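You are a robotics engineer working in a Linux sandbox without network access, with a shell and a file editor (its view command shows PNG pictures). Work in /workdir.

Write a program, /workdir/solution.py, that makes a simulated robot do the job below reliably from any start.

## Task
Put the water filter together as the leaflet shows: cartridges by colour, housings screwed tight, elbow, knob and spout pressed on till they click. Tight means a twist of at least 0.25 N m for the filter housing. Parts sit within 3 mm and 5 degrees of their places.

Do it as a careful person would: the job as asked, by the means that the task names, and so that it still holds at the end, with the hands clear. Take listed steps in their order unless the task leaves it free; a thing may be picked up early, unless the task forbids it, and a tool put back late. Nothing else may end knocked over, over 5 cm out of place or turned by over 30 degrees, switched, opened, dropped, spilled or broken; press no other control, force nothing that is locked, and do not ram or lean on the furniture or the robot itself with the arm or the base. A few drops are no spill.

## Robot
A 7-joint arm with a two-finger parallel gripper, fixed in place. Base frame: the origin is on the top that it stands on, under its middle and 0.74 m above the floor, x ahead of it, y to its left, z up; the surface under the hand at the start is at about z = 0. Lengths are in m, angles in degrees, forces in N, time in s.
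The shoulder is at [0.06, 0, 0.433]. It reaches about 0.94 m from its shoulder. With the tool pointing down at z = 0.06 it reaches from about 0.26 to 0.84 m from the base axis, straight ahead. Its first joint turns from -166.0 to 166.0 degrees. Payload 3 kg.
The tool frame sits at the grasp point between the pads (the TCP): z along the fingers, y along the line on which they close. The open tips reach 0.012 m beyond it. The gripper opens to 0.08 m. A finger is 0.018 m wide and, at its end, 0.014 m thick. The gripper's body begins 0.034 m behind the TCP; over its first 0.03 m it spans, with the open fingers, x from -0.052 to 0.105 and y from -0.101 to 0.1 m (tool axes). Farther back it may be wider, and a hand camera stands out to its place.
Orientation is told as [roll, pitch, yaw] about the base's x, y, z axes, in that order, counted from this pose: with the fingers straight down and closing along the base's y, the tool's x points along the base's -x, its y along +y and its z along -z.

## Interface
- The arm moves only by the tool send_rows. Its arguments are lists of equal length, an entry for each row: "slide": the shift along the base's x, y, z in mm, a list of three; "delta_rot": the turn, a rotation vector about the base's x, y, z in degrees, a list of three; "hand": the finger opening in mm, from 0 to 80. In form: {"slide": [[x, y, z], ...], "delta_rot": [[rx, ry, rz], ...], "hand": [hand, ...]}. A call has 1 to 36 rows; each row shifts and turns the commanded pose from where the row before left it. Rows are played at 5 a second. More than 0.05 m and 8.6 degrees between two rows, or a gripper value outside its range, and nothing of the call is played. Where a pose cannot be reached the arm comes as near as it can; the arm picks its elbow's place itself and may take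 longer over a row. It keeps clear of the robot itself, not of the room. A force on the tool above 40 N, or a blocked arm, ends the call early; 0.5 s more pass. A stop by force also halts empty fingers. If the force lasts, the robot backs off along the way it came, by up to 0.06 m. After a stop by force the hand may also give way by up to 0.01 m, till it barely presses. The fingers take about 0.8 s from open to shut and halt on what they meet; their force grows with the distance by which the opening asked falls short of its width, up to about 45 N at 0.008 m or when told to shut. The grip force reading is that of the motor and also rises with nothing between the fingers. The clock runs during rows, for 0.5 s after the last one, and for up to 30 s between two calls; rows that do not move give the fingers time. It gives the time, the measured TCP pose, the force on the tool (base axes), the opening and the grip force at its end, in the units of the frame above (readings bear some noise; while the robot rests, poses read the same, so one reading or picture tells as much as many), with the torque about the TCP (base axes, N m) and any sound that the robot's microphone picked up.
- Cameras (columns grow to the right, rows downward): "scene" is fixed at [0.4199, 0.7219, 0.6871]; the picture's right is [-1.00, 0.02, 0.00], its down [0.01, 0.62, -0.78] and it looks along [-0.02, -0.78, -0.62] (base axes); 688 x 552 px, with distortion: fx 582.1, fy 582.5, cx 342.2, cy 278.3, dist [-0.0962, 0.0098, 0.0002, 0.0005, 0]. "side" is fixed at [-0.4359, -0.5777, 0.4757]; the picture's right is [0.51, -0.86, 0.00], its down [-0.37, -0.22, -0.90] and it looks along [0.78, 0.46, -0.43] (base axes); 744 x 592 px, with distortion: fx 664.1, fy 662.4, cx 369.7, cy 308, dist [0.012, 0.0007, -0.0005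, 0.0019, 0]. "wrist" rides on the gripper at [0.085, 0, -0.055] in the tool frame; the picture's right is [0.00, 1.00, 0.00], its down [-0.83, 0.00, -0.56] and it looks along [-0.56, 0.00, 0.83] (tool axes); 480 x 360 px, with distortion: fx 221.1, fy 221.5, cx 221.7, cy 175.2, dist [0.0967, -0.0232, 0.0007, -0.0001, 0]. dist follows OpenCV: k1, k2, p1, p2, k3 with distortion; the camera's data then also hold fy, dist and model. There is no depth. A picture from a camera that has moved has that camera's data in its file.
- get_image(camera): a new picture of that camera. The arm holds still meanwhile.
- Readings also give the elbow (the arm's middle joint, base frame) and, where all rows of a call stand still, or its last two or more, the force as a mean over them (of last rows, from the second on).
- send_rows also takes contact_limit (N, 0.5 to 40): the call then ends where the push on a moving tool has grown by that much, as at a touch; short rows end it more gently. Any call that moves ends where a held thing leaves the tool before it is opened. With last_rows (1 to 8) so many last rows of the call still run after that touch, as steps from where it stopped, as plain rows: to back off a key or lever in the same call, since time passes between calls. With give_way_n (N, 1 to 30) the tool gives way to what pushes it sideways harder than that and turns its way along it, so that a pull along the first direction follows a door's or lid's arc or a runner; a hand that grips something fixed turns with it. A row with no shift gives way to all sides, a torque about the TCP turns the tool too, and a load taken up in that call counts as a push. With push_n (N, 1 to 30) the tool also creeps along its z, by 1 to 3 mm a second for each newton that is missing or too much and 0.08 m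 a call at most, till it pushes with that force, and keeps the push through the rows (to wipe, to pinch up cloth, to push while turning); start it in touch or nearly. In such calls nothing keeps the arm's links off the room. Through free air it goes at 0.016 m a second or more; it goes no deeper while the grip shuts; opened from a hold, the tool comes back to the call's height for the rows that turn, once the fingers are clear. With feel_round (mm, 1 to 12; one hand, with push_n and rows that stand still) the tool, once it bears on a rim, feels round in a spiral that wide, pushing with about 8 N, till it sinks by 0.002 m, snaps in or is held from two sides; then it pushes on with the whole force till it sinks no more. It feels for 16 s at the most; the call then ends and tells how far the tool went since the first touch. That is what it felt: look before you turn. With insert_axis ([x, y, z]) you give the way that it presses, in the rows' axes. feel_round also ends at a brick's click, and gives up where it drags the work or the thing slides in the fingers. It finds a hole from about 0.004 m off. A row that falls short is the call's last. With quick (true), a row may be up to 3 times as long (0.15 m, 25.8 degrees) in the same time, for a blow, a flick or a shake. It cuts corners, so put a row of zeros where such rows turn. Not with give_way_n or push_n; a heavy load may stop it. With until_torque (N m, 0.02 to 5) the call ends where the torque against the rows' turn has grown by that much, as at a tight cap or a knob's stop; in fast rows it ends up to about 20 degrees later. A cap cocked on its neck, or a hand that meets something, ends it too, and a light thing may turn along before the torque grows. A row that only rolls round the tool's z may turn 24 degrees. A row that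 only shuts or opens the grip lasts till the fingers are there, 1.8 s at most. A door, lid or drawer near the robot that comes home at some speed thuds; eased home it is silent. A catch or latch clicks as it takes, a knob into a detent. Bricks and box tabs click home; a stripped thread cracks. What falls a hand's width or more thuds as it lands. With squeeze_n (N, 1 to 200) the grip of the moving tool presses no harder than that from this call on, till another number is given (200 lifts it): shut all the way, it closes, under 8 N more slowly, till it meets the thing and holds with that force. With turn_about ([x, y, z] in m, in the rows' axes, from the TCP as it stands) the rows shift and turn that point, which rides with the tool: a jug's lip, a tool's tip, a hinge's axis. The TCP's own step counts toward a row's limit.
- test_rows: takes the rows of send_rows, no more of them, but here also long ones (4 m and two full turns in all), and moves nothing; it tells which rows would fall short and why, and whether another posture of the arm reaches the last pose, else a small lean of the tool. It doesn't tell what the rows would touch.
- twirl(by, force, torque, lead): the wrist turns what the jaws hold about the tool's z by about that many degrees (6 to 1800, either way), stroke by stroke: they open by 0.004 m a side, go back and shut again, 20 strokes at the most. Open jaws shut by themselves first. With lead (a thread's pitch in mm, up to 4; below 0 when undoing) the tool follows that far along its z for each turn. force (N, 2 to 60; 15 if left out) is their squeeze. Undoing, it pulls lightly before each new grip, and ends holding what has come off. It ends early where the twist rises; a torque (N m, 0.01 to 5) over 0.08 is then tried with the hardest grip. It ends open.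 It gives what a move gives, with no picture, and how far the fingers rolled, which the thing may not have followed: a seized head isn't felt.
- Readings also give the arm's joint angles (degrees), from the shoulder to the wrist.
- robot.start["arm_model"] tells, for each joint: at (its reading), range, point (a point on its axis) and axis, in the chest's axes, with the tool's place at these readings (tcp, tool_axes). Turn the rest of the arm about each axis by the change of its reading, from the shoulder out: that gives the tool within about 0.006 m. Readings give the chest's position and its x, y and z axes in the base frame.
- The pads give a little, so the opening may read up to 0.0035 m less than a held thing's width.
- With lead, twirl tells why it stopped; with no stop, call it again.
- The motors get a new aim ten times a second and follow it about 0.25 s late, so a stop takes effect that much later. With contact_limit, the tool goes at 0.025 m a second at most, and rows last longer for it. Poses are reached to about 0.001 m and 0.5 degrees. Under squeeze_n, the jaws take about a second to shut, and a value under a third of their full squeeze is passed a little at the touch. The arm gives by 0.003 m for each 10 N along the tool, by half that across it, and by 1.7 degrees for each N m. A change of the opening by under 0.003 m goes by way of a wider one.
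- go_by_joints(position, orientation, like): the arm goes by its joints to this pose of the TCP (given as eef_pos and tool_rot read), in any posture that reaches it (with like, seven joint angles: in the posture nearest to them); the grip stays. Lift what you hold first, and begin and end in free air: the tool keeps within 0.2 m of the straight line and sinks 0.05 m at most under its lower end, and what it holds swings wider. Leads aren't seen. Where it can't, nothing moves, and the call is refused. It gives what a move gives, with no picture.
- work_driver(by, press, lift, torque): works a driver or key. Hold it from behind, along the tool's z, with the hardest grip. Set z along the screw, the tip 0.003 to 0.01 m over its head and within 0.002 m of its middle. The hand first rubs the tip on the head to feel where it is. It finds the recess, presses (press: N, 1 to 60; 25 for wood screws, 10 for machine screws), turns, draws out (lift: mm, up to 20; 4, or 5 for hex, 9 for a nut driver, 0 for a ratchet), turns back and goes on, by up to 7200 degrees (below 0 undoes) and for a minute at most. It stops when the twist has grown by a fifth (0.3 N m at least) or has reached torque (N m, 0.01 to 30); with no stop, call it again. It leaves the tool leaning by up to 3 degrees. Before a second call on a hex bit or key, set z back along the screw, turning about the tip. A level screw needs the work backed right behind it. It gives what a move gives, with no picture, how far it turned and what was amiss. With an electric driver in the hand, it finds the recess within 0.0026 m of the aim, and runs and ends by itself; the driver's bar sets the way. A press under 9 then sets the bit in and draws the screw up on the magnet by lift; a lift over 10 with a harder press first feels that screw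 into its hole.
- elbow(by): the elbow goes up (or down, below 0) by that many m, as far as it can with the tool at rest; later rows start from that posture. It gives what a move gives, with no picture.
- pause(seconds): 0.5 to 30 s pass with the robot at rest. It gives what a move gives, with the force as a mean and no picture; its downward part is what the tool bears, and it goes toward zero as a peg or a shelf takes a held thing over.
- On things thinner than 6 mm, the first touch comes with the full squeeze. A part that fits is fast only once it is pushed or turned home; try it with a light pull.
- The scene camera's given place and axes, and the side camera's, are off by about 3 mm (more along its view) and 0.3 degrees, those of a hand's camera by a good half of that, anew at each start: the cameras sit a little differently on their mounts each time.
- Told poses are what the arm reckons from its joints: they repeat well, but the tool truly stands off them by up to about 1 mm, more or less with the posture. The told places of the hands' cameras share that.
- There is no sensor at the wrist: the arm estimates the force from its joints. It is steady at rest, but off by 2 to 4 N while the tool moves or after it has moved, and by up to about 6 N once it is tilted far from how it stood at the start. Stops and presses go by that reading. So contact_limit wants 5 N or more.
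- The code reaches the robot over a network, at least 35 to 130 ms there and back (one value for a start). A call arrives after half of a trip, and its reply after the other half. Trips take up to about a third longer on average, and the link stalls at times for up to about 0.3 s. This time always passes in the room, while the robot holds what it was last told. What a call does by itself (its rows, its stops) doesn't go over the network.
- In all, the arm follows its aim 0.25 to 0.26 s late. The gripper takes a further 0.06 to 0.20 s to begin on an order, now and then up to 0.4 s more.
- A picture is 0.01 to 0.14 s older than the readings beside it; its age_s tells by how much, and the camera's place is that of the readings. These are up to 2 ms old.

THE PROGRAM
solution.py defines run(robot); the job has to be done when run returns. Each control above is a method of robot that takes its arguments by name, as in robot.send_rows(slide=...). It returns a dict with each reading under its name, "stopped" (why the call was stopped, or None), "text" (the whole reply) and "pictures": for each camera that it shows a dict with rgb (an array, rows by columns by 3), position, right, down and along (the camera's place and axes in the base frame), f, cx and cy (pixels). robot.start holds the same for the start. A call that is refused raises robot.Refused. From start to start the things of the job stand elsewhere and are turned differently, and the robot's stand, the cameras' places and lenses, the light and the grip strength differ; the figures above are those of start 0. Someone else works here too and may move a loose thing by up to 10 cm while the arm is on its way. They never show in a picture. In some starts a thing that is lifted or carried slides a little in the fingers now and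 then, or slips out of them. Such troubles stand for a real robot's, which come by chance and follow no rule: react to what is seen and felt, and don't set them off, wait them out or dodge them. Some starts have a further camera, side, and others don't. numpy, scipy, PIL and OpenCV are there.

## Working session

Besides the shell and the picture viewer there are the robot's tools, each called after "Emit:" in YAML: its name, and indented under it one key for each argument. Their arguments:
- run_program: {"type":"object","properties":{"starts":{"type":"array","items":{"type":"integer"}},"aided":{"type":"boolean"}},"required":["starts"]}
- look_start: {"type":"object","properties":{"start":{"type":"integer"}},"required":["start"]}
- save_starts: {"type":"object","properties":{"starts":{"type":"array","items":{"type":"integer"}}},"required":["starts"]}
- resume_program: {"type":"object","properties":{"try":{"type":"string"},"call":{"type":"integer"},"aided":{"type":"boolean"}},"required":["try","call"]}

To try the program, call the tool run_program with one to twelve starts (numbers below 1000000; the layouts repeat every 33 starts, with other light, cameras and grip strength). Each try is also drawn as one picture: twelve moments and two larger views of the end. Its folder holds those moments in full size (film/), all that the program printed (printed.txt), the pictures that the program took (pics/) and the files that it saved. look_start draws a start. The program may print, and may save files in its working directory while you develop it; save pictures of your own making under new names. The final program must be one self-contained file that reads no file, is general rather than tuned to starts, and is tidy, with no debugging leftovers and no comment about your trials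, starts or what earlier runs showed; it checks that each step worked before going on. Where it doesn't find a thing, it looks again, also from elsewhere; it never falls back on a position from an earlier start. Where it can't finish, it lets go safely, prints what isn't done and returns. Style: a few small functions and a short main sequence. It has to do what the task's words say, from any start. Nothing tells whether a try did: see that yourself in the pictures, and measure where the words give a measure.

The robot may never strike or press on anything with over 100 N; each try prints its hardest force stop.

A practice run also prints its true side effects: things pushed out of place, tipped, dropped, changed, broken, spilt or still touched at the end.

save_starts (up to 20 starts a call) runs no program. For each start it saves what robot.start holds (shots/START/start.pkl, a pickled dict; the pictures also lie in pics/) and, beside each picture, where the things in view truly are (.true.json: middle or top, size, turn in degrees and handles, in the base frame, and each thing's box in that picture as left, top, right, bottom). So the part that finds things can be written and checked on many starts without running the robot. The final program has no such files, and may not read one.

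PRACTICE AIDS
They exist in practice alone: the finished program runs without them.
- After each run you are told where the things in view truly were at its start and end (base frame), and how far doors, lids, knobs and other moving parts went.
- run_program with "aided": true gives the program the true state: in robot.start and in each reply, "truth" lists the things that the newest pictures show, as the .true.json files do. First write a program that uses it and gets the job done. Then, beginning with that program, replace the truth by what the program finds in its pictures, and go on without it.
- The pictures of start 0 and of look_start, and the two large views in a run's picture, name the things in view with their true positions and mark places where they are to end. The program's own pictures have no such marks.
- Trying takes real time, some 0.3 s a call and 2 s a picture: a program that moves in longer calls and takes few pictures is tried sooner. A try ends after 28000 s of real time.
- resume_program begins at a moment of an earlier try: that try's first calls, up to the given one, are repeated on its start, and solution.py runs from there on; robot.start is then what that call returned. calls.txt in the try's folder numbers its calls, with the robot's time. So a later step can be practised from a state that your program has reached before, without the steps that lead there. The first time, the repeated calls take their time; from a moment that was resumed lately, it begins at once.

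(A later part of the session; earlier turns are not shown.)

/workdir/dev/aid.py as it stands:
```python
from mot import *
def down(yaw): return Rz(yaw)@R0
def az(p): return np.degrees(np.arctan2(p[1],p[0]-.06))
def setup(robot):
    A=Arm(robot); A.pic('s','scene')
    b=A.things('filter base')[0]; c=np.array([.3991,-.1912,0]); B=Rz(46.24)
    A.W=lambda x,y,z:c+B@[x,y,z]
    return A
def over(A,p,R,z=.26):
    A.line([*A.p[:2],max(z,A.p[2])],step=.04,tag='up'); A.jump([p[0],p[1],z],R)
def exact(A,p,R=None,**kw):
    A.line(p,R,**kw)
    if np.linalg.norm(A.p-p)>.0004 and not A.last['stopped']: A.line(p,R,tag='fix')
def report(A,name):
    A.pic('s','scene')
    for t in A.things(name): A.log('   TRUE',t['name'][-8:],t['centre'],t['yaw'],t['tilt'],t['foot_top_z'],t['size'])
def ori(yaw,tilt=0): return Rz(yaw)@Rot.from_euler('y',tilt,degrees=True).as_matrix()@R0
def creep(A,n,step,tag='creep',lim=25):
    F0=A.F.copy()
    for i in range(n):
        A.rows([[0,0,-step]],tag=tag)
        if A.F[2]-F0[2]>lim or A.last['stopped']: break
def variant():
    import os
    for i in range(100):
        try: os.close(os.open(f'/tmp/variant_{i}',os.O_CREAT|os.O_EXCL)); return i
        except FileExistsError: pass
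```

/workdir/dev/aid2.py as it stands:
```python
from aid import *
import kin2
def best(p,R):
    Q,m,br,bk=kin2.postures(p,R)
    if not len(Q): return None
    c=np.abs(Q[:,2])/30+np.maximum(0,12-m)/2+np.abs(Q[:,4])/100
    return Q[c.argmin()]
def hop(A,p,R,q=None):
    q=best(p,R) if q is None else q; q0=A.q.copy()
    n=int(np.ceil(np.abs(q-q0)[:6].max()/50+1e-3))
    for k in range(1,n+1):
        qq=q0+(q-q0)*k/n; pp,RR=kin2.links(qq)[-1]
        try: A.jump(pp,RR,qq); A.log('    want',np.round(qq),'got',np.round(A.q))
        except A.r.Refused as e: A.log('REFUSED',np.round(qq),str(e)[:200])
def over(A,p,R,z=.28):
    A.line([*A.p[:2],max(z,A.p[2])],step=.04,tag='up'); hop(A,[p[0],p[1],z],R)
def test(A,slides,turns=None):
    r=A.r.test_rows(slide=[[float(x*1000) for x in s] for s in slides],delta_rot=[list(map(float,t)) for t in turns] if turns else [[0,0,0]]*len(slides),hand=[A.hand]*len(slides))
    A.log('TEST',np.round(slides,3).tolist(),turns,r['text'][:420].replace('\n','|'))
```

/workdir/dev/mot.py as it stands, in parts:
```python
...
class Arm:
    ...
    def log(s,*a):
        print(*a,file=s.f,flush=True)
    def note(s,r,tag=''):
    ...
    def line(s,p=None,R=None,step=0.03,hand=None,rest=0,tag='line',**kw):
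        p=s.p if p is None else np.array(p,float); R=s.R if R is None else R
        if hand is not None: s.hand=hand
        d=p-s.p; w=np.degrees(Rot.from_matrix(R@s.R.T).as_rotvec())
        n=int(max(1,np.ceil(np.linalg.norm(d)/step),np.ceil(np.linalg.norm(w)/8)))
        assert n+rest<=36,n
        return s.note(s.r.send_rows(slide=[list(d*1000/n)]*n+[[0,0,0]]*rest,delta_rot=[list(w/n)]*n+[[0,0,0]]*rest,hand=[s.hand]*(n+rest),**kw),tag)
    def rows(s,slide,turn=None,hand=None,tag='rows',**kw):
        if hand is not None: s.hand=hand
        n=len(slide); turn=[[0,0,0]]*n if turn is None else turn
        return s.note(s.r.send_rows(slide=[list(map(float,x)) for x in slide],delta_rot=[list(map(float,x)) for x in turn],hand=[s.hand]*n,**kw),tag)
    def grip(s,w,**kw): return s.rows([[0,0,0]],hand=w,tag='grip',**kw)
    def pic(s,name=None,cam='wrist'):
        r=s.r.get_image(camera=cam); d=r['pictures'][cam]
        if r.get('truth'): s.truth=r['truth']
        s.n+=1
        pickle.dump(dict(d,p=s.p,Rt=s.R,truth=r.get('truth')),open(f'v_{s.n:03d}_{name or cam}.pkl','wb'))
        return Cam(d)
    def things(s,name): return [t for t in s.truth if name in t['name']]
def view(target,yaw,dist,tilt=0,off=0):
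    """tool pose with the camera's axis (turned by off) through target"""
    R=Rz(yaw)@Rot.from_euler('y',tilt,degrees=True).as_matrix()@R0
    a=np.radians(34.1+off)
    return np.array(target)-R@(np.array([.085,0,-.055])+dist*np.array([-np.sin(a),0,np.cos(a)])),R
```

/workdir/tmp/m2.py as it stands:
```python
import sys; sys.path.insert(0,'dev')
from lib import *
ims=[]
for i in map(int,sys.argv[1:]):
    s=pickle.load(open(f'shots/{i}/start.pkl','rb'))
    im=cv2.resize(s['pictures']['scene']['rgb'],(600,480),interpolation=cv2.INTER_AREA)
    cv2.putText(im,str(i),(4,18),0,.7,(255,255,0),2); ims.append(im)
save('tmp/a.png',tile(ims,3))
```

Emit:
run_program:
  starts: [9,1,34,67]
  aided: true

```text
start 9: the program ran to its end; ended at 56 s after 39 calls; force stops 1, the hardest at 40 N; side effects: none; picture: runs/012_start9/film.png
truly, at the start (base frame, m): filter base middle [0.212, 0.162, 0.032], turned -84.0 degrees; housing seal middle [0.174, -0.089, 0.018], turned -87.0 degrees; white sediment cartridge middle [0.334, 0.319, 0.048], turned 82.0 degrees; cartridge stopper middle [0.246, -0.218, 0.02], turned -125.0 degrees; housing seal middle [0.264, -0.085, 0.018], turned -87.0 degrees; black carbon cartridge middle [0.361, 0.241, 0.048], turned -147.0 degrees; cartridge stopper middle [0.305, -0.193, 0.02], turned -115.0 degrees; housing seal middle [0.354, -0.081, 0.018], turned -87.0 degrees; orange ceramic cartridge middle [0.171, 0.401, 0.048], turned 57.0 degrees; cartridge stopper middle [0.371, -0.317, 0.012], turned 37.0 degrees; inlet screen middle [0.282, -0.308, 0.014], turned -10.0 degrees; filter housing middle [0.037, 0.476, 0.065], turned 136.0 degrees; filter housing middle [0.186, 0.497, 0.065], turned -124.0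 degrees; filter housing middle [0.407, 0.495, 0.065], turned 138.0 degrees; inlet elbow middle [0.172, -0.29, 0.014], turned -151.0 degrees; swan neck spout middle [0.374, -0.17, 0.102], turned -177.0 degrees
truly, at the end (base frame, m): filter base middle [0.254, 0.162, 0.032], turned -84.0 degrees; housing seal middle [0.174, -0.089, 0.018], turned -87.0 degrees; white sediment cartridge middle [0.334, 0.319, 0.048], turned 82.0 degrees; cartridge stopper middle [0.246, -0.218, 0.02], turned -125.0 degrees; housing seal middle [0.264, -0.085, 0.018], turned -87.0 degrees; black carbon cartridge middle [0.361, 0.241, 0.048], turned -147.0 degrees; cartridge stopper middle [0.305, -0.193, 0.02], turned -115.0 degrees; housing seal middle [0.354, -0.081, 0.018], turned -87.0 degrees; orange ceramic cartridge middle [0.171, 0.401, 0.048], turned 57.0 degrees; cartridge stopper middle [0.371, -0.317, 0.012], turned 37.0 degrees; inlet screen middle [0.282, -0.308, 0.014], turned -10.0 degrees; filter housing middle [0.037, 0.476, 0.065], turned 136.0 degrees; filter housing middle [0.186, 0.497, 0.065], turned -124.0 degrees; filter housing middle [0.407, 0.495, 0.065], turned 138.0 degrees; inlet elbow middle [0.172, -0.29, 0.014], turned -151.0 degrees; swan neck spout middle [0.374, -0.17, 0.102], turned -177.0 degrees

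start 1: the program ran to its end; ended at 176 s after 116 calls; force stops 1, the hardest at 42 N; side effects: none; picture: runs/012_start1/film.png
truly, at the start (base frame, m): filter base middle [0.4, -0.191, 0.032], turned 46.0 degrees; housing seal middle [0.037, -0.222, 0.018], turned -138.0 degrees; white sediment cartridge middle [0.608, -0.033, 0.048], turned 156.0 degrees; cartridge stopper middle [0.247, -0.393, 0.012], turned -5.0 degrees; housing seal middle [0.097, -0.289, 0.018], turned -138.0 degrees; black carbon cartridge middle [0.633, 0.058, 0.048], turned -162.0 degrees; cartridge stopper middle [0.246, -0.573, 0.012], turned 1.0 degrees; housing seal middle [0.156, -0.357, 0.018], turned -138.0 degrees; orange ceramic cartridge middle [0.376, 0.097, 0.048], turned -55.0 degrees; cartridge stopper middle [0.017, -0.558, 0.012], turned -143.0 degrees; inlet screen middle [0.27, -0.12, 0.014], turned -92.0 degrees; filter housing middle [0.429, 0.255, 0.065], turned -166.0 degrees; filter housing middle [0.528, 0.112, 0.065], turned -107.0 degrees; filter housing middle [0.711, 0.015, 0.065], turned 128.0 degrees; inlet elbow middle [-0.044, -0.472, 0.018], turned 50.0 degrees; swan neck spout middle [0.099, -0.428, 0.102], turned 131.0 degrees
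truly, at the end (base frame, m): filter base middle [0.4, -0.191, 0.032], turned 46.0 degrees; housing seal middle [0.037, -0.222, 0.018], turned -138.0 degrees; white sediment cartridge middle [0.39, -0.182, 0.096], turned 116.0 degrees; cartridge stopper middle [0.389, -0.182, 0.146], turned 16.0 degrees; housing seal middle [0.097, -0.289, 0.018], turned -138.0 degrees; black carbon cartridge middle [0.633, 0.058, 0.048], turned -162.0 degrees; cartridge stopper middle [0.246, -0.573, 0.012], turned 1.0 degrees; housing seal middle [0.156, -0.357, 0.018], turned -138.0 degrees; orange ceramic cartridge middle [0.376, 0.097, 0.048], turned -55.0 degrees; cartridge stopper middle [0.017, -0.558, 0.012], turned -143.0 degrees; inlet screen middle [0.27, -0.12, 0.014], turned -92.0 degrees; filter housing middle [0.429, 0.255, 0.065], turned -166.0 degrees; filter housing middle [0.528, 0.112, 0.065], turned -107.0 degrees; filter housing middle [0.711, 0.015, 0.065], turned 128.0 degrees; inlet elbow middle [0.281, -0.285, 0.063], turned 47.0 degrees; swan neck spout middle [0.514, -0.092, 0.123], turned 46.0 degrees

start 34: the program ran to its end; ended at 181 s after 117 calls; force stops 1, the hardest at 40 N; side effects: none; picture: runs/012_start34/film.png
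truly, at the start (base frame, m): filter base middle [0.4, -0.191, 0.032], turned 46.0 degrees; housing seal middle [0.037, -0.222, 0.018], turned -138.0 degrees; white sediment cartridge middle [0.608, -0.033, 0.048], turned 156.0 degrees; cartridge stopper middle [0.247, -0.393, 0.012], turned -5.0 degrees; housing seal middle [0.097, -0.289, 0.018], turned -138.0 degrees; black carbon cartridge middle [0.633, 0.058, 0.048], turned -162.0 degrees; cartridge stopper middle [0.246, -0.573, 0.012], turned 1.0 degrees; housing seal middle [0.156, -0.357, 0.018], turned -138.0 degrees; orange ceramic cartridge middle [0.376, 0.097, 0.048], turned -55.0 degrees; cartridge stopper middle [0.017, -0.558, 0.012], turned -143.0 degrees; inlet screen middle [0.27, -0.12, 0.014], turned -92.0 degrees; filter housing middle [0.429, 0.255, 0.065], turned -166.0 degrees; filter housing middle [0.528, 0.112, 0.065], turned -107.0 degrees; filter housing middle [0.711, 0.015, 0.065], turned 128.0 degrees; inlet elbow middle [-0.044, -0.472, 0.018], turned 50.0 degrees; swan neck spout middle [0.099, -0.428, 0.102], turned 131.0 degrees
truly, at the end (base frame, m): filter base middle [0.4, -0.191, 0.032], turned 46.0 degrees; housing seal middle [0.037, -0.222, 0.018], turned -138.0 degrees; white sediment cartridge middle [0.39, -0.181, 0.096], turned 117.0 degrees; cartridge stopper middle [0.39, -0.181, 0.146], turned 16.0 degrees; housing seal middle [0.097, -0.289, 0.018], turned -138.0 degrees; black carbon cartridge middle [0.633, 0.058, 0.048], turned -162.0 degrees; cartridge stopper middle [0.246, -0.573, 0.012], turned 1.0 degrees; housing seal middle [0.156, -0.357, 0.018], turned -138.0 degrees; orange ceramic cartridge middle [0.376, 0.097, 0.048], turned -55.0 degrees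; cartridge stopper middle [0.017, -0.558, 0.012], turned -143.0 degrees; inlet screen middle [0.27, -0.12, 0.014], turned -92.0 degrees; filter housing middle [0.429, 0.255, 0.065], turned -166.0 degrees; filter housing middle [0.528, 0.112, 0.065], turned -107.0 degrees; filter housing middle [0.711, 0.015, 0.065], turned 128.0 degrees; inlet elbow middle [0.281, -0.285, 0.063], turned 47.0 degrees; swan neck spout middle [0.481, -0.14, 0.024], turned 50.0 degrees

start 67: the program ran to its end; ended at 191 s after 116 calls; force stops 1, the hardest at 40 N; side effects: none; picture: runs/012_start67/film.png
truly, at the start (base frame, m): filter base middle [0.4, -0.191, 0.032], turned 46.0 degrees; housing seal middle [0.037, -0.222, 0.018], turned -138.0 degrees; white sediment cartridge middle [0.608, -0.033, 0.048], turned 156.0 degrees; cartridge stopper middle [0.247, -0.393, 0.012], turned -5.0 degrees; housing seal middle [0.097, -0.289, 0.018], turned -138.0 degrees; black carbon cartridge middle [0.633, 0.058, 0.048], turned -162.0 degrees; cartridge stopper middle [0.246, -0.573, 0.012], turned 1.0 degrees; housing seal middle [0.156, -0.357, 0.018], turned -138.0 degrees; orange ceramic cartridge middle [0.376, 0.097, 0.048], turned -55.0 degrees; cartridge stopper middle [0.017, -0.558, 0.012], turned -143.0 degrees; inlet screen middle [0.27, -0.12, 0.014], turned -92.0 degrees; filter housing middle [0.429, 0.255, 0.065], turned -166.0 degrees; filter housing middle [0.528, 0.112, 0.065], turned -107.0 degrees; filter housing middle [0.711, 0.015, 0.065], turned 128.0 degrees; inlet elbow middle [-0.044, -0.472, 0.018], turned 50.0 degrees; swan neck spout middle [0.099, -0.428, 0.102], turned 131.0 degrees
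truly, at the end (base frame, m): filter base middle [0.4, -0.19, 0.032], turned 46.0 degrees; housing seal middle [0.037, -0.222, 0.018], turned -139.0 degrees; white sediment cartridge middle [0.391, -0.181, 0.096], turned 116.0 degrees; cartridge stopper middle [0.391, -0.181, 0.146], turned 16.0 degrees; housing seal middle [0.097, -0.289, 0.018], turned -139.0 degrees; black carbon cartridge middle [0.633, 0.058, 0.048], turned -162.0 degrees; cartridge stopper middle [0.246, -0.573, 0.012], turned 1.0 degrees; housing seal middle [0.156, -0.357, 0.018], turned -139.0 degrees; orange ceramic cartridge middle [0.376, 0.097, 0.048], turned -55.0 degrees; cartridge stopper middle [0.017, -0.558, 0.012], turned -143.0 degrees; inlet screen middle [0.27, -0.12, 0.014], turned -92.0 degrees; filter housing middle [0.429, 0.255, 0.065], turned -166.0 degrees; filter housing middle [0.528, 0.112, 0.065], turned -107.0 degrees; filter housing middle [0.711, 0.015, 0.065], turned 128.0 degrees; inlet elbow middle [0.28, -0.283, 0.063], turned 46.0 degrees; swan neck spout middle [0.515, -0.094, 0.123], turned 44.0 degrees
```

```bash
cd /workdir; cut -c1-480 runs/012_start9/log.txt | sed 's/ F [-0-9. ]*Tz [-0-9.]* w 60.0 0\.[0-9]//'; for s in 1 34 67; do echo == $s; grep -E 'variant|INS|more|grip|REFUSED|TRUE|stopped|reach' runs/012_start$s/log.txt | cut -c1-140; done; grep want runs/012_start1/log.txt | head -8
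```

```text
 0.0 p 480.5 -239.7 298.5 r 0.0 0.0 0.1 F 0.0 0.0 0.0 Tz 0.0 w 79.9 0.1
jump 1.9 p 449.4 -134.7 412.7 r -5.1 7.2 64.8 F -1.3 0.1 -1.9 Tz -0.02 w 79.9 0.0
    want [  7. -26. -22. 147. -22.  56. -66.] got [  7. -26. -22. 147. -22.  56. -67.]
jump 3.8 p 403.5 -50.0 414.4 r 1.0 7.1 131.1 F 1.1 -0.3 -1.1 Tz -0.05 w 79.9 0.1
    want [  43.  -53.  -44.  155.  -43.   72. -103.] got [  43.  -53.  -44.  155.  -43.   72. -104.]
jump 5.6 p 354.8 78.5 330.0 r 0.0 0.1 -155.9 F 1.3 0.1 0.0 Tz 0.05 w 79.9 0.0
    want [  80.  -80.  -66.  163.  -65.   88. -140.] got [  78.  -77.  -66.  163.  -63.   84. -141.]
jump 7.4 p 269.0 202.2 347.2 r -12.7 -37.8 162.3 F 2.1 -0.3 0.0 Tz 0.04 w 79.9 0.1
    want [  86.  -63.  -69.  163.  -20.   64. -106.] got [  86.  -62.  -68.  163.  -18.   63. -107.]
jump 9.2 p 283.6 277.0 350.6 r 51.4 -42.1 63.1 F 2.1 -0.8 2.4 Tz 0.11 w 79.9 0.0
    want [ 94. -49. -73. 163.  24.  43. -71.] got [ 94. -49. -72. 163.  24.  43. -71.]
jump 11.1 p 336.4 267.3 277.4 r 56.4 11.3 2.2 F 2.0 0.8 1.8 Tz 0.2 w 79.9 0.0
    want [102. -36. -77. 164.  67.  22. -36.] got [102. -35. -76. 163.  68.  23. -36.]
jump 12.9 p 327.7 168.1 201.6 r 11.5 28.9 -80.6 F 1.4 1.4 -0.3 Tz 0.16 w 79.9 0.1
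    want [110. -22. -80. 164. 110.   2.  -0.] got [112. -24. -83. 163. 114.   0.  -5.]
REFUSED [118.  -8. -84. 164. 154. -19.  35.] it found no way there; nothing moved
line 17.9 p 233.9 78.5 150.4 r -0.1 0.1 -155.8 F 0.2 1.2 -1.0 Tz 0.05 w 60.1 0.0
    q [ 11.   9.  34. 169. 124.  -6.  77.]
line 19.6 p 235.5 78.0 99.5 r -0.1 -0.1 -155.9 F -0.2 -0.9 -1.3 Tz -0.1 w 60.1 0.1
    q [ 52.  22. -10. 162. 139.   6.  60.]
line 21.1 p 235.1 77.5 149.6 r -0.1 -0.1 -156.0 F -0.1 0.2 -2.5 Tz -0.14 w 60.1 0.1
    q [ 26.   6.  23. 174. 106.  -2.  99.]
line 23.5 p 234.3 78.0 191.7 r 0.3 0.0 -155.8 F 0.6 -0.3 -2.8 Tz -0.02 w 60.1 0.1 out of reach, approached as far as the arm can: row 2 (row 2: the arm would meet the robot's body; short by 0.008 m and 0.0 degrees)
    q [-54.  12.  93. 166. 140. -18.  54.]
line 24.3 p 234.3 78.2 191.7 r 0.2 -0.1 -155.8 F 0.6 -0.1 -2.7 Tz -0.09 w 60.1 0.0 out of reach, approached as far as the arm can: row 1 (row 1: the arm would meet the robot's body; short by 0.024 m and 0.0 degrees)
    q [-54.  12.  92. 166. 140. -19.  54.]
line 25.1 p 234.3 78.1 191.7 r 0.2 -0.1 -155.8 F 0.6 -0.1 -2.7 Tz -0.09 w 60.1 0.0 out of reach, approached as far as the arm can: row 1 (row 1: the arm would meet the robot's body; short by 0.026 m and 0.0 degrees)
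    q [-54.  12.  92. 166. 140. -19.  54.]
line 25.9 p 234.3 78.1 191.7 r 0.2 -0.1 -155.8 F 0.5 0.1 -2.8 Tz -0.11 w 60.1 0.1 out of reach, approached as far as the arm can: row 1 (row 1: the arm would meet the robot's body; short by 0.008 m and 0.0 degrees)
    q [-54.  12.  92. 166. 140. -19.  54.]
line 28.1 p 234.8 77.5 145.0 r -0.2 0.0 -156.2 F 0.1 -0.8 -1.7 Tz -0.01 w 60.1 0.0
    q [ 22.  10.  22. 168. 126.  -4.  74.]
line 29.9 p 234.7 78.4 145.7 r 0.1 0.3 -115.9 F 1.5 0.0 -0.2 Tz 0.05 w 60.1 0.1
    q [ 35.   8.  12. 171. 117.  -2.  46.]
line 32.8 p 235.1 78.6 144.1 r -0.1 0.1 163.9 F 1.1 -0.4 -1.3 Tz -0.01 w 60.1 0.0
    q [ 22.  12.  16. 164. 146.  -6.  87.]
line 34.7 p 235.1 77.8 144.6 r -0.1 -0.5 -155.9 F 0.3 -0.4 -0.7 Tz -0.06 w 60.1 0.0
    q [ 17.  11.  26. 167. 128.  -6.  71.]
TEST [[0.0, 0.0, 0.0], [-0.091, -0.041, -0.0]] [[0, 0, 0], [0, 0, 0]] would fall short: row 2 (row 2: the arm would meet the robot's body; short by 0.062 m and 0.0 degrees; no clear posture reaches the last pose from here)
TEST [[0.0, 0.0, 0.0], [-0.091, -0.041, -0.0]] [[0, 0, 45], [0, 0, 0]] would fall short: row 2 (row 2: the arm would meet the robot's body; short by 0.075 m and 0.0 degrees; no clear posture reaches the last pose from here)
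TEST [[0.0, 0.0, 0.0], [-0.091, -0.041, -0.0]] [[0, 0, 90], [0, 0, 0]] would fall short: row 1, 2 (row 1: the arm would meet the robot's body; short by 0.0 m and 29.0 degrees; no clear posture reaches the last pose from here)
TEST [[0.0, 0.0, 0.0], [-0.091, -0.041, -0.0]] [[0, 0, -45], [0, 0, 0]] would fall short: row 2 (row 2: the arm would meet the robot's body; short by 0.07 m and 0.0 degrees; no clear posture reaches the last pose from here)
TEST [[0.0, 0.0, 0.0], [-0.091, -0.041, -0.0]] [[0, 0, -90], [0, 0, 0]] would fall short: row 1, 2 (row 1: the arm would meet the robot's body; short by 0.0 m and 25.0 degrees; no clear posture reaches the last pose from here)
line 37.4 p 225.8 163.2 144.9 r 0.2 0.4 -135.6 F 0.6 1.1 -3.1 Tz 0.02 w 69.8 0.0
    q [ 27.  15.  34. 161. 125. -10.  70.]
line 39.7 p 225.5 164.4 47.0 r 0.1 -0.1 -135.2 F 0.6 0.4 -1.3 Tz 0.02 w 69.8 0.1
fix 40.5 p 226.0 163.2 46.9 r -0.3 0.0 -135.5 F 0.7 1.0 -1.6 Tz -0.03 w 69.8 0.1
    q [ 72.  36. -11. 152. 138.  10.  62.]
pause 42.2 p 226.0 163.4 46.9 r -0.2 0.0 -135.5 F 0.7 1.0 -1.6 Tz -0.04 w 69.8 0.1
grip 43.9 p 226.1 163.3 46.9 r -0.2 0.0 -135.5 F 0.9 0.3 -1.7 Tz 0.01 w 45.7 36.6
drag 45.0 p 228.1 163.4 46.9 r -0.1 -0.1 -135.6 F 2.3 2.3 -1.4 Tz -0.18 w 45.7 37.2 stopped in row 3: F passed its limit at 40 N (the readings are from after the stop); 
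lift 47.0 p 227.9 163.5 50.3 r 0.1 0.1 -135.5 F 0.2 1.3 -18.2 Tz -0.07 w 45.7 37.1
   TRUE ter base [0.214, 0.162, 0.035] -84.0 1 [0.0, 0.07] [0.35, 0.116, 0.064]
line 49.8 p 267.7 163.1 54.8 r 0.0 -0.2 -135.2 F 0.7 -1.1 -16.4 Tz 0.15 w 45.7 36.3
line 51.8 p 267.4 162.7 47.4 r 0.0 0.0 -135.3 F 2.1 -2.6 -8.9 Tz 0.0 w 45.7 37.1
grip 53.5 p 268.4 163.0 47.2 r 0.0 0.0 -135.3 F 0.3 -1.2 -1.7 Tz 0.07 w 69.8 0.0
line 55.5 p 268.7 162.8 147.3 r -0.1 0.1 -135.2 F 0.4 0.1 -1.6 Tz -0.11 w 69.8 0.0
   TRUE ter base [0.254, 0.162, 0.032] -84.0 0 [0.0, 0.064] [0.35, 0.116, 0.064]
== 1
variant 0
line 7.3 p 268.3 -120.3 46.1 r 0.1 -28.1 149.8 F -0.3 0.8 0.2 Tz -0.13 w 30.0 0.1 stopped in row 9: F passed its limit at 42 N (the readings
grip 8.8 p 268.7 -120.3 46.8 r 0.2 -28.3 149.8 F 0.5 1.1 -0.1 Tz -0.13 w 0.0 20.7
INS screen 21.6 p 286.9 -291.4 68.8 r -0.1 -27.9 46.3 F -0.4 -0.1 1.5 Tz 0.08 w 0.0 20.7 stopped in row 25: F changed by as much as was aske
  more 24.3 p 286.9 -291.5 68.8 r -0.1 -27.9 46.3 F -0.6 -0.1 2.1 Tz 0.02 w 0.0 21.0 stopped in row 11: F changed by as much as was asked; t
  more 27.0 p 286.8 -291.5 68.8 r -0.1 -27.9 46.3 F -1.3 -0.5 1.9 Tz 0.01 w 0.0 20.5 stopped in row 11: F changed by as much as was asked; t
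   TRUE t screen [0.27, -0.12, 0.014] -92.0 0 [0.0, 0.028] [0.022, 0.022, 0.028]
grip 38.6 p -44.6 -472.0 29.9 r 0.1 -27.9 49.5 F 1.1 -1.9 -0.8 Tz 0.28 w 49.3 26.9
INS elbow 53.5 p 280.1 -284.8 75.0 r -0.1 -28.1 46.1 F -0.7 -1.0 5.9 Tz 0.24 w 49.3 26.8 heard: snap stopped in row 31: F changed by as much
   TRUE et elbow [0.281, -0.285, 0.063] 47.0 0 [0.045, 0.081] [0.032, 0.05, 0.036]
grip 66.8 p 32.2 -425.2 27.1 r 0.2 -24.9 -36.4 F 0.1 -1.2 0.2 Tz 0.08 w 27.1 26.9
INS knob 84.7 p 528.1 -106.0 65.1 r 0.0 -24.8 -99.9 F -0.5 3.8 2.5 Tz 0.07 w 27.1 27.1 stopped in row 13: F changed by as much as was asked;
  more 87.6 p 527.7 -105.0 58.7 r 0.0 -24.8 -99.9 F 1.0 4.6 3.4 Tz 0.14 w 27.1 26.8
  more 90.5 p 527.9 -104.5 54.8 r 0.2 -25.2 -100.4 F 0.0 5.6 8.2 Tz 0.07 w 27.1 26.8 heard: snap
grip 106.3 p 73.4 -449.4 161.6 r 0.2 3.0 41.3 F -0.8 -1.0 -0.3 Tz -0.03 w 9.5 27.0
   TRUE ck spout [0.099, -0.427, 0.15] 131.0 3 [0.061, 0.239] [0.019, 0.088, 0.174]
INS spout 123.7 p 488.0 -68.2 180.9 r -0.2 -0.2 -43.5 F -0.3 -1.6 1.1 Tz 0.01 w 9.5 27.3 stopped in row 29: F changed by as much as was aske
  more 126.9 p 488.0 -68.1 181.0 r 0.3 -0.2 -43.8 F -5.5 1.9 16.3 Tz 0.13 w 9.5 26.8 heard: snap
   TRUE ck spout [0.514, -0.092, 0.123] 46.0 0 [0.036, 0.211] [0.019, 0.088, 0.174]
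grip 137.8 p 606.6 -33.2 79.8 r 0.1 0.1 -3.3 F -0.3 0.8 0.0 Tz 0.02 w 39.0 27.0
INS cart 152.4 p 388.7 -180.9 127.6 r 0.0 0.0 -43.9 F -0.6 -0.9 1.5 Tz 0.05 w 39.0 26.7 stopped in row 24: F changed by as much as was asked
grip 162.4 p 245.4 -392.7 27.9 r 0.0 -0.1 -64.6 F 0.7 -0.8 -0.2 Tz 0.05 w 13.2 17.6
INS stopper 173.2 p 389.5 -182.0 162.0 r 0.1 -0.2 -43.8 F -0.3 -0.2 1.8 Tz -0.03 w 13.2 17.9 stopped in row 19: F changed by as much as was 
   TRUE artridge [0.39, -0.182, 0.096] 116.0 0 [0.048, 0.144] [0.04, 0.04, 0.096]
   TRUE  stopper [0.389, -0.182, 0.146] 16.0 0 [0.134, 0.158] [0.032, 0.032, 0.024]
   TRUE artridge [0.633, 0.058, 0.048] -162.0 0 [0.0, 0.096] [0.04, 0.04, 0.096]
   TRUE  stopper [0.246, -0.573, 0.012] 1.0 0 [0.0, 0.024] [0.032, 0.032, 0.024]
   TRUE artridge [0.376, 0.097, 0.048] -55.0 0 [0.0, 0.096] [0.04, 0.04, 0.096]
   TRUE  stopper [0.017, -0.558, 0.012] -143.0 0 [0.0, 0.024] [0.032, 0.032, 0.024]
== 34
variant 2
line 8.6 p 268.6 -120.2 46.5 r -0.5 -28.0 150.1 F -4.0 0.6 6.7 Tz -0.19 w 30.2 0.1 stopped in row 9: F passed its limit at 40 N (the reading
grip 9.7 p 268.9 -119.9 46.9 r 0.0 -28.4 149.9 F -3.1 -0.4 1.9 Tz -0.17 w 0.0 15.3
INS screen 22.8 p 289.0 -291.1 69.5 r 0.0 -27.9 46.1 F -0.9 1.4 0.4 Tz -0.18 w 0.0 16.1 stopped in row 24: F changed by as much as was asked
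  more 25.6 p 288.9 -291.1 69.5 r 0.0 -27.9 46.5 F -1.1 1.9 1.2 Tz -0.17 w 0.0 15.9 stopped in row 11: F changed by as much as was asked; th
  more 28.3 p 288.9 -291.2 69.5 r 0.0 -27.9 46.5 F -0.1 1.0 1.4 Tz -0.13 w 0.0 15.4 stopped in row 11: F changed by as much as was asked; th
   TRUE t screen [0.27, -0.12, 0.014] -92.0 0 [0.0, 0.028] [0.022, 0.022, 0.028]
grip 41.4 p -44.3 -471.7 30.3 r 0.2 -28.1 49.1 F -0.2 -0.6 -1.4 Tz -0.13 w 49.6 20.9
INS elbow 56.1 p 281.1 -285.2 75.5 r 0.1 -27.8 46.1 F 0.8 -0.1 1.9 Tz 0.03 w 49.6 20.7 heard: snap stopped in row 28: F changed by as much a
   TRUE et elbow [0.281, -0.285, 0.063] 47.0 0 [0.045, 0.081] [0.032, 0.05, 0.036]
grip 69.5 p 32.8 -425.5 26.6 r 0.1 -24.9 -36.3 F 1.0 0.0 1.3 Tz 0.09 w 27.2 21.0
INS knob 88.0 p 529.4 -106.7 64.8 r -0.1 -24.8 -100.0 F -0.2 0.4 0.7 Tz 0.08 w 27.2 21.1 stopped in row 13: F changed by as much as was aske
  more 91.0 p 529.1 -106.5 58.3 r -0.3 -24.8 -99.9 F -1.9 2.0 2.0 Tz 0.17 w 27.2 20.9
  more 93.9 p 528.4 -106.4 54.8 r 0.2 -25.3 -100.1 F -3.8 -0.6 8.6 Tz 0.2 w 27.2 21.0 heard: snap
grip 110.2 p 73.6 -450.2 160.7 r 0.2 3.6 41.4 F -1.5 -0.4 -0.7 Tz 0.02 w 9.6 21.1
   TRUE ck spout [0.099, -0.427, 0.152] 132.0 2 [0.063, 0.24] [0.019, 0.088, 0.174]
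INS spout 124.7 p 490.9 -69.2 198.2 r 0.0 -0.4 -44.0 F -0.6 0.9 0.2 Tz -0.07 w 9.6 21.0 stopped in row 12: F changed by as much as was asked
  more 127.9 p 492.5 -69.4 198.1 r -0.2 -0.1 -43.5 F -0.8 0.5 13.7 Tz 0.01 w 9.6 20.9
  more 131.1 p 492.0 -70.0 191.2 r 0.1 -0.1 -44.1 F -1.5 -0.7 15.4 Tz 0.06 w 9.8 21.5
   TRUE ck spout [0.481, -0.14, 0.024] 50.0 93 [-0.007, 0.056] [0.019, 0.088, 0.174]
grip 142.9 p 607.4 -33.3 79.5 r 0.1 0.3 -3.3 F 0.4 0.8 0.0 Tz 0.04 w 39.2 21.0
INS cart 157.5 p 390.8 -181.2 127.7 r -0.4 0.1 -44.3 F -2.5 0.0 4.8 Tz -0.04 w 39.2 21.5
grip 167.9 p 246.4 -392.8 27.9 r 0.0 0.0 -64.9 F 1.6 -1.2 0.3 Tz -0.13 w 13.2 20.6
INS stopper 178.5 p 391.2 -182.8 162.1 r 0.2 0.1 -43.8 F 0.4 0.9 1.4 Tz 0.08 w 13.2 20.9 stopped in row 18: F changed by as much as was aske
   TRUE artridge [0.39, -0.181, 0.096] 117.0 0 [0.048, 0.144] [0.04, 0.04, 0.096]
   TRUE  stopper [0.39, -0.181, 0.146] 16.0 0 [0.134, 0.158] [0.032, 0.032, 0.024]
   TRUE artridge [0.633, 0.058, 0.048] -162.0 0 [0.0, 0.096] [0.04, 0.04, 0.096]
   TRUE  stopper [0.246, -0.573, 0.012] 1.0 0 [0.0, 0.024] [0.032, 0.032, 0.024]
   TRUE artridge [0.376, 0.097, 0.048] -55.0 0 [0.0, 0.096] [0.04, 0.04, 0.096]
   TRUE  stopper [0.017, -0.558, 0.012] -143.0 0 [0.0, 0.024] [0.032, 0.032, 0.024]
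== 67
variant 3.5
line 8.3 p 268.9 -120.1 47.2 r 0.1 -27.7 150.0 F -1.1 -0.4 1.1 Tz -0.04 w 29.8 0.0 stopped in row 9: F passed its limit at 40 N (the reading
grip 10.1 p 268.5 -120.0 46.5 r 0.0 -28.2 150.1 F -0.7 -0.8 1.1 Tz -0.07 w 0.0 29.7
INS screen 23.6 p 290.2 -291.7 69.3 r 0.2 -27.8 45.8 F 0.2 -1.1 0.9 Tz 0.1 w 0.0 29.6 stopped in row 24: F changed by as much as was asked; 
  more 26.4 p 290.2 -291.6 69.3 r -0.1 -28.2 46.0 F 0.1 -0.9 1.9 Tz 0.02 w 0.0 30.0 stopped in row 11: F changed by as much as was asked; th
  more 29.6 p 290.1 -291.7 69.3 r -0.1 -28.2 46.4 F 0.1 -2.1 1.1 Tz 0.05 w 0.0 29.5 stopped in row 13: F changed by as much as was asked; th
   TRUE t screen [0.27, -0.12, 0.014] -92.0 0 [0.0, 0.028] [0.022, 0.022, 0.028]
grip 43.0 p -44.2 -471.9 30.4 r -0.2 -28.1 49.5 F 0.1 -0.9 -0.7 Tz -0.06 w 49.2 37.6
INS elbow 56.6 p 283.2 -285.5 82.6 r 0.0 -28.1 46.4 F -2.3 -0.2 1.4 Tz 0.01 w 49.2 38.4 stopped in row 22: F changed by as much as was asked
  more 60.0 p 282.0 -285.5 81.5 r 0.0 -27.9 45.9 F -5.1 1.6 3.3 Tz 0.01 w 49.2 38.2
  more 63.2 p 281.6 -285.3 75.0 r -0.4 -27.9 46.5 F -8.7 3.1 16.8 Tz 0.04 w 49.2 38.3 heard: snap
   TRUE et elbow [0.281, -0.285, 0.063] 47.0 0 [0.045, 0.081] [0.032, 0.05, 0.036]
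grip 76.9 p 32.7 -425.4 26.7 r -0.2 -24.9 -36.3 F -1.6 -0.3 0.3 Tz 0.18 w 27.0 38.0
INS knob 95.3 p 530.6 -106.0 66.1 r 0.0 -25.3 -100.0 F -2.4 -0.4 2.1 Tz 0.21 w 27.0 37.9 stopped in row 11: F changed by as much as was aske
  more 98.3 p 529.8 -105.5 64.9 r 0.0 -24.9 -100.1 F -7.7 2.9 15.0 Tz 0.14 w 27.0 38.2
  more 101.3 p 529.6 -105.6 54.9 r 0.0 -24.9 -100.1 F -6.6 4.1 4.5 Tz 0.12 w 27.0 38.3 heard: snap
grip 118.0 p 73.6 -449.2 161.3 r 0.1 2.6 41.7 F 0.4 -0.7 0.5 Tz 0.03 w 9.5 38.0
   TRUE ck spout [0.098, -0.429, 0.151] 131.0 3 [0.062, 0.24] [0.019, 0.088, 0.174]
INS spout 136.0 p 491.2 -69.3 181.8 r 0.0 0.3 -44.1 F -2.0 -0.1 0.8 Tz 0.09 w 9.5 38.1 stopped in row 27: F changed by as much as was asked;
  more 139.2 p 491.2 -69.0 180.5 r 0.1 -0.3 -44.1 F -8.9 -0.2 13.8 Tz 0.03 w 9.5 38.0 heard: snap
   TRUE ck spout [0.515, -0.094, 0.123] 44.0 0 [0.036, 0.211] [0.019, 0.088, 0.174]
grip 151.3 p 607.7 -33.2 79.6 r 0.2 0.1 -3.5 F 0.2 -1.3 0.5 Tz 0.04 w 39.1 22.8
INS cart 166.2 p 392.9 -181.1 127.6 r -0.2 -0.1 -44.2 F -2.4 -0.6 4.2 Tz 0.1 w 39.0 22.0
grip 177.7 p 246.2 -393.5 28.7 r 0.1 -0.1 -64.5 F -1.3 -0.2 0.2 Tz -0.01 w 13.2 17.3
INS stopper 188.2 p 392.1 -181.3 162.8 r -0.1 0.0 -43.9 F -0.6 -1.1 1.6 Tz 0.08 w 13.2 17.7 stopped in row 17: F changed by as much as was a
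   TRUE artridge [0.391, -0.181, 0.096] 116.0 0 [0.048, 0.144] [0.04, 0.04, 0.096]
   TRUE  stopper [0.391, -0.181, 0.146] 16.0 0 [0.134, 0.158] [0.032, 0.032, 0.024]
   TRUE artridge [0.633, 0.058, 0.048] -162.0 0 [0.0, 0.096] [0.04, 0.04, 0.096]
   TRUE  stopper [0.246, -0.573, 0.012] 1.0 0 [0.0, 0.024] [0.032, 0.032, 0.024]
   TRUE artridge [0.376, 0.097, 0.048] -55.0 0 [0.0, 0.096] [0.04, 0.04, 0.096]
   TRUE  stopper [0.017, -0.558, 0.012] -143.0 0 [0.0, 0.024] [0.032, 0.032, 0.024]
    want [ -63.  -17.   -0.  156.   -0.   55. -138.] got [ -61.  -17.   -2.  156.   -1.   55. -138.]
    want [ -30.  -22.    0.  164.    0.   66. -180.] got [ -32.  -22.    2.  164.    1.   66. -181.]
    want [ -50.  -13.  -12.  154.   31.   52. -130.] got [ -48.  -13.  -15.  154.   30.   52. -129.]
    want [ -82.    3.   -1.  137.   21.   60. -146.] got [ -68.    3.  -16.  138.   22.   60. -147.]
    want [-118.   16.   12.  120.    9.   71. -160.] got [-115.   15.    8.  120.   10.   71. -161.]
    want [ -82.   -1.   -3.  138.   20.   62. -145.] got [ -86.   -1.    2.  138.   20.   62. -145.]
    want [ -50.  -14.  -13.  156.   30.   52. -130.] got [ -48.  -15.  -14.  156.   30.   51. -130.]
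    want [ -76.  -14.   -8.  157.   37.   43. -117.] got [ -73.  -14.  -11.  157.   36.   43. -116.]
```

```bash
cd /workdir; grep -il twirl runs/*/solution.py; grep -h -i -B3 -A2 'twirl' runs/009_start1/log.txt runs/008_start1/log.txt runs/007_start1/log.txt| cut -c1-330 | head -40; cat dev/m2.py | head -40
```

```text
runs/009_start1/solution.py
 206.2 p 389.1 -181.7 148.9 r -0.2 0.0 -44.3 F 1.2 -1.0 -1.2 Tz 0.04 w 51.4 27.0 taken
rows 207.7 p 389.1 -181.7 148.9 r -0.2 0.0 -44.3 F 1.6 -0.2 -1.3 Tz 0.0 w 60.4 0.2
line 208.4 p 388.6 -181.4 156.6 r -0.2 0.0 -44.3 F 1.5 0.7 -2.4 Tz -0.02 w 60.4 0.0
twirl 237.0 p 389.0 -181.8 153.4 r -0.7 -0.1 -44.6 F 0.8 -0.7 0.1 Tz -0.03 w 65.3 0.0 fingers rolled: 360.0 strokes: 4
['stops so far: 1, the hardest at 40 N', 'fingers rolled: 360.0', 'strokes: 4'] ['stopped', 'text', 'clock', 'eef_pos', 'tool_rot', 'contact_force', 'mean force', 'ft_torque', 'gripper_width', 'finger_force', 'joint angles', 'elbow', 'chest position', 'chest axes', 'stops so far', 'fingers rolled', 'strokes', 'truth', 'pictures'
{'name': 'filter housing', 'centre': [0.389, -0.182, 0.106], 'size': [0.058, 0.058, 0.129], 'yaw': -166.0, 'tilt': 0, 'foot_top_z': [0.042, 0.171]} [{'name': 'filter base', 'centre': [0.399, -0.191, 0.032], 'size': [0.35, 0.116, 0.064], 'yaw': 46.0, 'tilt': 0, 'foot_top_z': [0.0, 0.064]}]
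twirl 266.1 p 389.1 -181.7 151.2 r -0.6 0.1 -45.3 F 0.0 -0.4 -1.1 Tz -0.17 w 65.1 0.0 fingers rolled: 360.0 strokes: 4
['stops so far: 1, the hardest at 40 N', 'fingers rolled: 360.0', 'strokes: 4'] ['stopped', 'text', 'clock', 'eef_pos', 'tool_rot', 'contact_force', 'mean force', 'ft_torque', 'gripper_width', 'finger_force', 'joint angles', 'elbow', 'chest position', 'chest axes', 'stops so far', 'fingers rolled', 'strokes', 'truth', 'pictures'
{'name': 'filter housing', 'centre': [0.389, -0.182, 0.103], 'size': [0.058, 0.058, 0.129], 'yaw': -168.0, 'tilt': 0, 'foot_top_z': [0.039, 0.168]} [{'name': 'filter base', 'centre': [0.399, -0.191, 0.032], 'size': [0.35, 0.116, 0.064], 'yaw': 46.0, 'tilt': 0, 'foot_top_z': [0.0, 0.064]}]
twirl 295.5 p 389.8 -182.2 149.0 r 0.0 0.0 -45.1 F 0.3 0.1 -0.5 Tz 0.1 w 65.0 0.0 fingers rolled: 360.0 strokes: 4
['stops so far: 1, the hardest at 40 N', 'fingers rolled: 360.0', 'strokes: 4'] ['stopped', 'text', 'clock', 'eef_pos', 'tool_rot', 'contact_force', 'mean force', 'ft_torque', 'gripper_width', 'finger_force', 'joint angles', 'elbow', 'chest position', 'chest axes', 'stops so far', 'fingers rolled', 'strokes', 'truth', 'pictures'
{'name': 'filter housing', 'centre': [0.389, -0.182, 0.101], 'size': [0.058, 0.058, 0.129], 'yaw': -169.0, 'tilt': 0, 'foot_top_z': [0.036, 0.165]} [{'name': 'filter base', 'centre': [0.399, -0.191, 0.032], 'size': [0.35, 0.116, 0.064], 'yaw': 46.0, 'tilt': 0, 'foot_top_z': [0.0, 0.064]}]
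twirl 307.1 p 389.5 -182.0 149.0 r -0.1 0.1 -46.2 F 1.2 -0.4 -1.4 Tz -0.22 w 65.0 0.0 fingers rolled: 1.0 strokes: 2 stopped: the twist at the wrist rose to the torque asked for
['fingers rolled: 1.0', 'strokes: 2', 'stopped: the twist at the wrist rose to the torque asked for'] ['stopped', 'text', 'clock', 'eef_pos', 'tool_rot', 'contact_force', 'mean force', 'ft_torque', 'gripper_width', 'finger_force', 'joint angles', 'elbow', 'chest position', 'chest axes', 'stops so far', 'fingers rolled', 'strokes
{'name': 'filter housing', 'centre': [0.389, -0.182, 0.101], 'size': [0.058, 0.058, 0.129], 'yaw': -171.0, 'tilt': 0, 'foot_top_z': [0.036, 0.165]} [{'name': 'filter base', 'centre': [0.399, -0.191, 0.032], 'size': [0.35, 0.116, 0.064], 'yaw': 46.0, 'tilt': 0, 'foot_top_z': [0.0, 0.064]}]
from meas import *
e,X=pickle.load(open('m1.pkl','rb'))
L=lambda n:[fixcam(loadv(f),e) for f in sorted(glob.glob(f'/workdir/runs/004_start1/v_*{n}*.pkl'))]
ims=[crop(c,[-.044,-.472,.018],.035,300) for c in L('elbow')]+[crop(c,[.27,-.12,.014],.025,300) for c in L('screen')]+[crop(c,[.247,-.393,.012],.025,300) for c in L('stopper')[:1]]
B=Rz(-138);c=np.array([.097,-.289,0])
m=[]
for v,z in zip(L('mat'),(.008,.02)):
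    im=v.warp(c+B@[-.06,.16,z],B@[0,-.000357,0],B@[.000357,0,0],900,620)[:,::-1].copy()
    im=cv2.convertScaleAbs(im,alpha=1.8)
    for k in range(3,900,28): im[::5,k]=(255,255,0)
    for k in range(0,620,28): im[k,::5]=(255,255,0)
    m.append(im)
save('/workdir/tmp/a.png',np.vstack([tile(ims,6),tile(m,2)]))
```

```bash
cd /workdir; cat > solution.py <<'E'
import sys,time,traceback; sys.path.insert(0,'/workdir/dev')
from aid2 import *
Z=np.array([0,0,1.])
def probes(A):
    t=np.array([.40,0,.3]); hop(A,t,down(0))
    for z in(.27,.15):
      for y in(0,90,135,180,-90):
        r=A.r.test_rows(slide=[[0,0,(z-.3)*1000],[-200,0,0]],delta_rot=[[0,0,y-.1],[0,0,0]],hand=[60,60]); A.log(z,y,r['text'][:200])
def views(A):
    W=A.W; A.hand=80
    for k,(x,yaw,tilt,d) in enumerate([(-.12,-44,25,.17),(-.12,-44,-10,.15),(-.12,-90,30,.17),(-.12,10,35,.17),(.12,-44,25,.17),(.12,-44,-10,.15),(.12,-90,30,.17),(.12,-5,35,.17),(0,-44,34,.22),(0,-44,0,.22)]):
        p,R=view(W(x,0,.04),yaw,d+.03,tilt,-8)
        if k==0: over(A,p,R)
        A.line(p+.05*Z,R); A.line(p,R,rest=1); A.pic('base')
    A.line(A.p+.1*Z)
def screen(A,v):
    W=A.W; off=v*.001*np.array([1.,0,0])
    s=np.array([.2688,-.120,0]); R=ori(60,-28); A.hand=30
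    over(A,s,R); exact(A,s+.08*Z,R); A.pic('screen'); exact(A,s+.034*Z,R); A.grip(0,squeeze_n=20); A.line(s+.07*Z,R); A.pic('held')
    t=W(-.15,.012,0)+off; R=ori(46.2,-28); over(A,t,R); exact(A,t+.095*Z,R); A.pic('pre')
    A.line(t+.064*Z,R,step=.001,contact_limit=8,tag='INS'); A.rows([[0,0,0]]*2,hand=25,tag='open'); A.line(A.p+.04*Z); A.pic('post'); report(A,'screen')
def elbow(A):
    W=A.W; u=Rz(49.5)@[0,1,0]; s=np.array([-.0374,-.4778,0])+.009*u; R=ori(49.5,-28); A.hand=70
    over(A,s,R); exact(A,s+.03*Z,R); A.grip(0,squeeze_n=200)
    t=W(-.15,.021,0); R=ori(46.2,-28); over(A,t,R); exact(A,t+.105*Z,R); A.line(t+.07*Z,R,step=.001,contact_limit=14,tag='INS elbow')
    A.line(A.p+.003*Z,R,step=.001,rest=2,tag='pull'); A.line(A.p-.003*Z,R,step=.001,rest=2,tag='back')
    A.rows([[0,0,0]]*2,hand=65,tag='open'); A.line(A.p+.05*Z); A.pic('post'); report(A,'inlet')
def base(A,d,turn):
    W=A.W; t=W(0,.014,0); R=down(46.2); A.hand=70
    over(A,t,R); exact(A,t+.047*Z,R); A.grip(0,squeeze_n=200); A.line(A.p+.018*Z,step=.003,rest=2,tag='lift'); report(A,'base')
    A.line(W(0,.014+d,.065),step=.01); A.line(None,down(46.2+turn)); report(A,'base'); A.line(A.p-.018*Z,step=.002,rest=2,tag='down'); A.grip(70); A.line(A.p+.1*Z); report(A,'base')
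def housing(A,own):
    W=A.W; s=np.array([.5275,.112,0]); R=down(10); A.hand=80
    over(A,s,R); exact(A,s+.11*Z,R); A.grip(0,squeeze_n=200)
    t=W(0,.014,0)+[.002,0,0]; R=down(46); over(A,t,R); exact(A,t+.175*Z,R); A.line(t+.145*Z,R,step=.001,contact_limit=8,tag='INS housing'); A.grip(62)
    exact(A,W(0,.014,.154),R)
    if own:
        for k in range(8):
            A.grip(0,squeeze_n=own)
            A.rows([[0,0,-.11]]*12,[[0,0,-15]]*12,tag='stroke',until_torque=.4); A.log('   T',A.last['ft_torque'],A.q[6]); stop=A.last['stopped']
            A.grip(60); a=rpy(A.R)[2]; n=8; d=(46-a)%360; A.rows([[0,0,0]]*n,[[0,0,d/n]]*n,tag='back'); report(A,'housing') if k in(0,5) else None
            if stop: break
    else:
        A.note(A.r.twirl(by=1440,force=30,torque=.4,lead=2.7),'twirl')
    for T in(.5,.7,1,1.5,2.5):
        A.note(A.r.twirl(by=30,force=40,torque=T),f'twirl {T}'); A.pic('s','scene'); A.log([(t['yaw'],t['foot_top_z']) for t in A.things('housing') if abs(t['centre'][1]+.18)<.02])
    A.line(A.p+.1*Z)
def run(robot):
    A=setup(robot)
    try:
        v=variant(); A.log('variant',v)
        if v==0: probes(A); views(A); screen(A,0); elbow(A)
        if v==1: screen(A,2); base(A,.07,0)
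        if v==2: screen(A,3); base(A,.1,35)
        if v==3: housing(A,20)
        if v==4: housing(A,0)
    except Exception: A.log(traceback.format_exc()); print('crash')
E
rm -f /tmp/variant_*; sed -i "s/for t in A.things(name): A.log/for t in A.things(name)[:4]: A.log/" dev/aid.py
```

```text
(no output)
```

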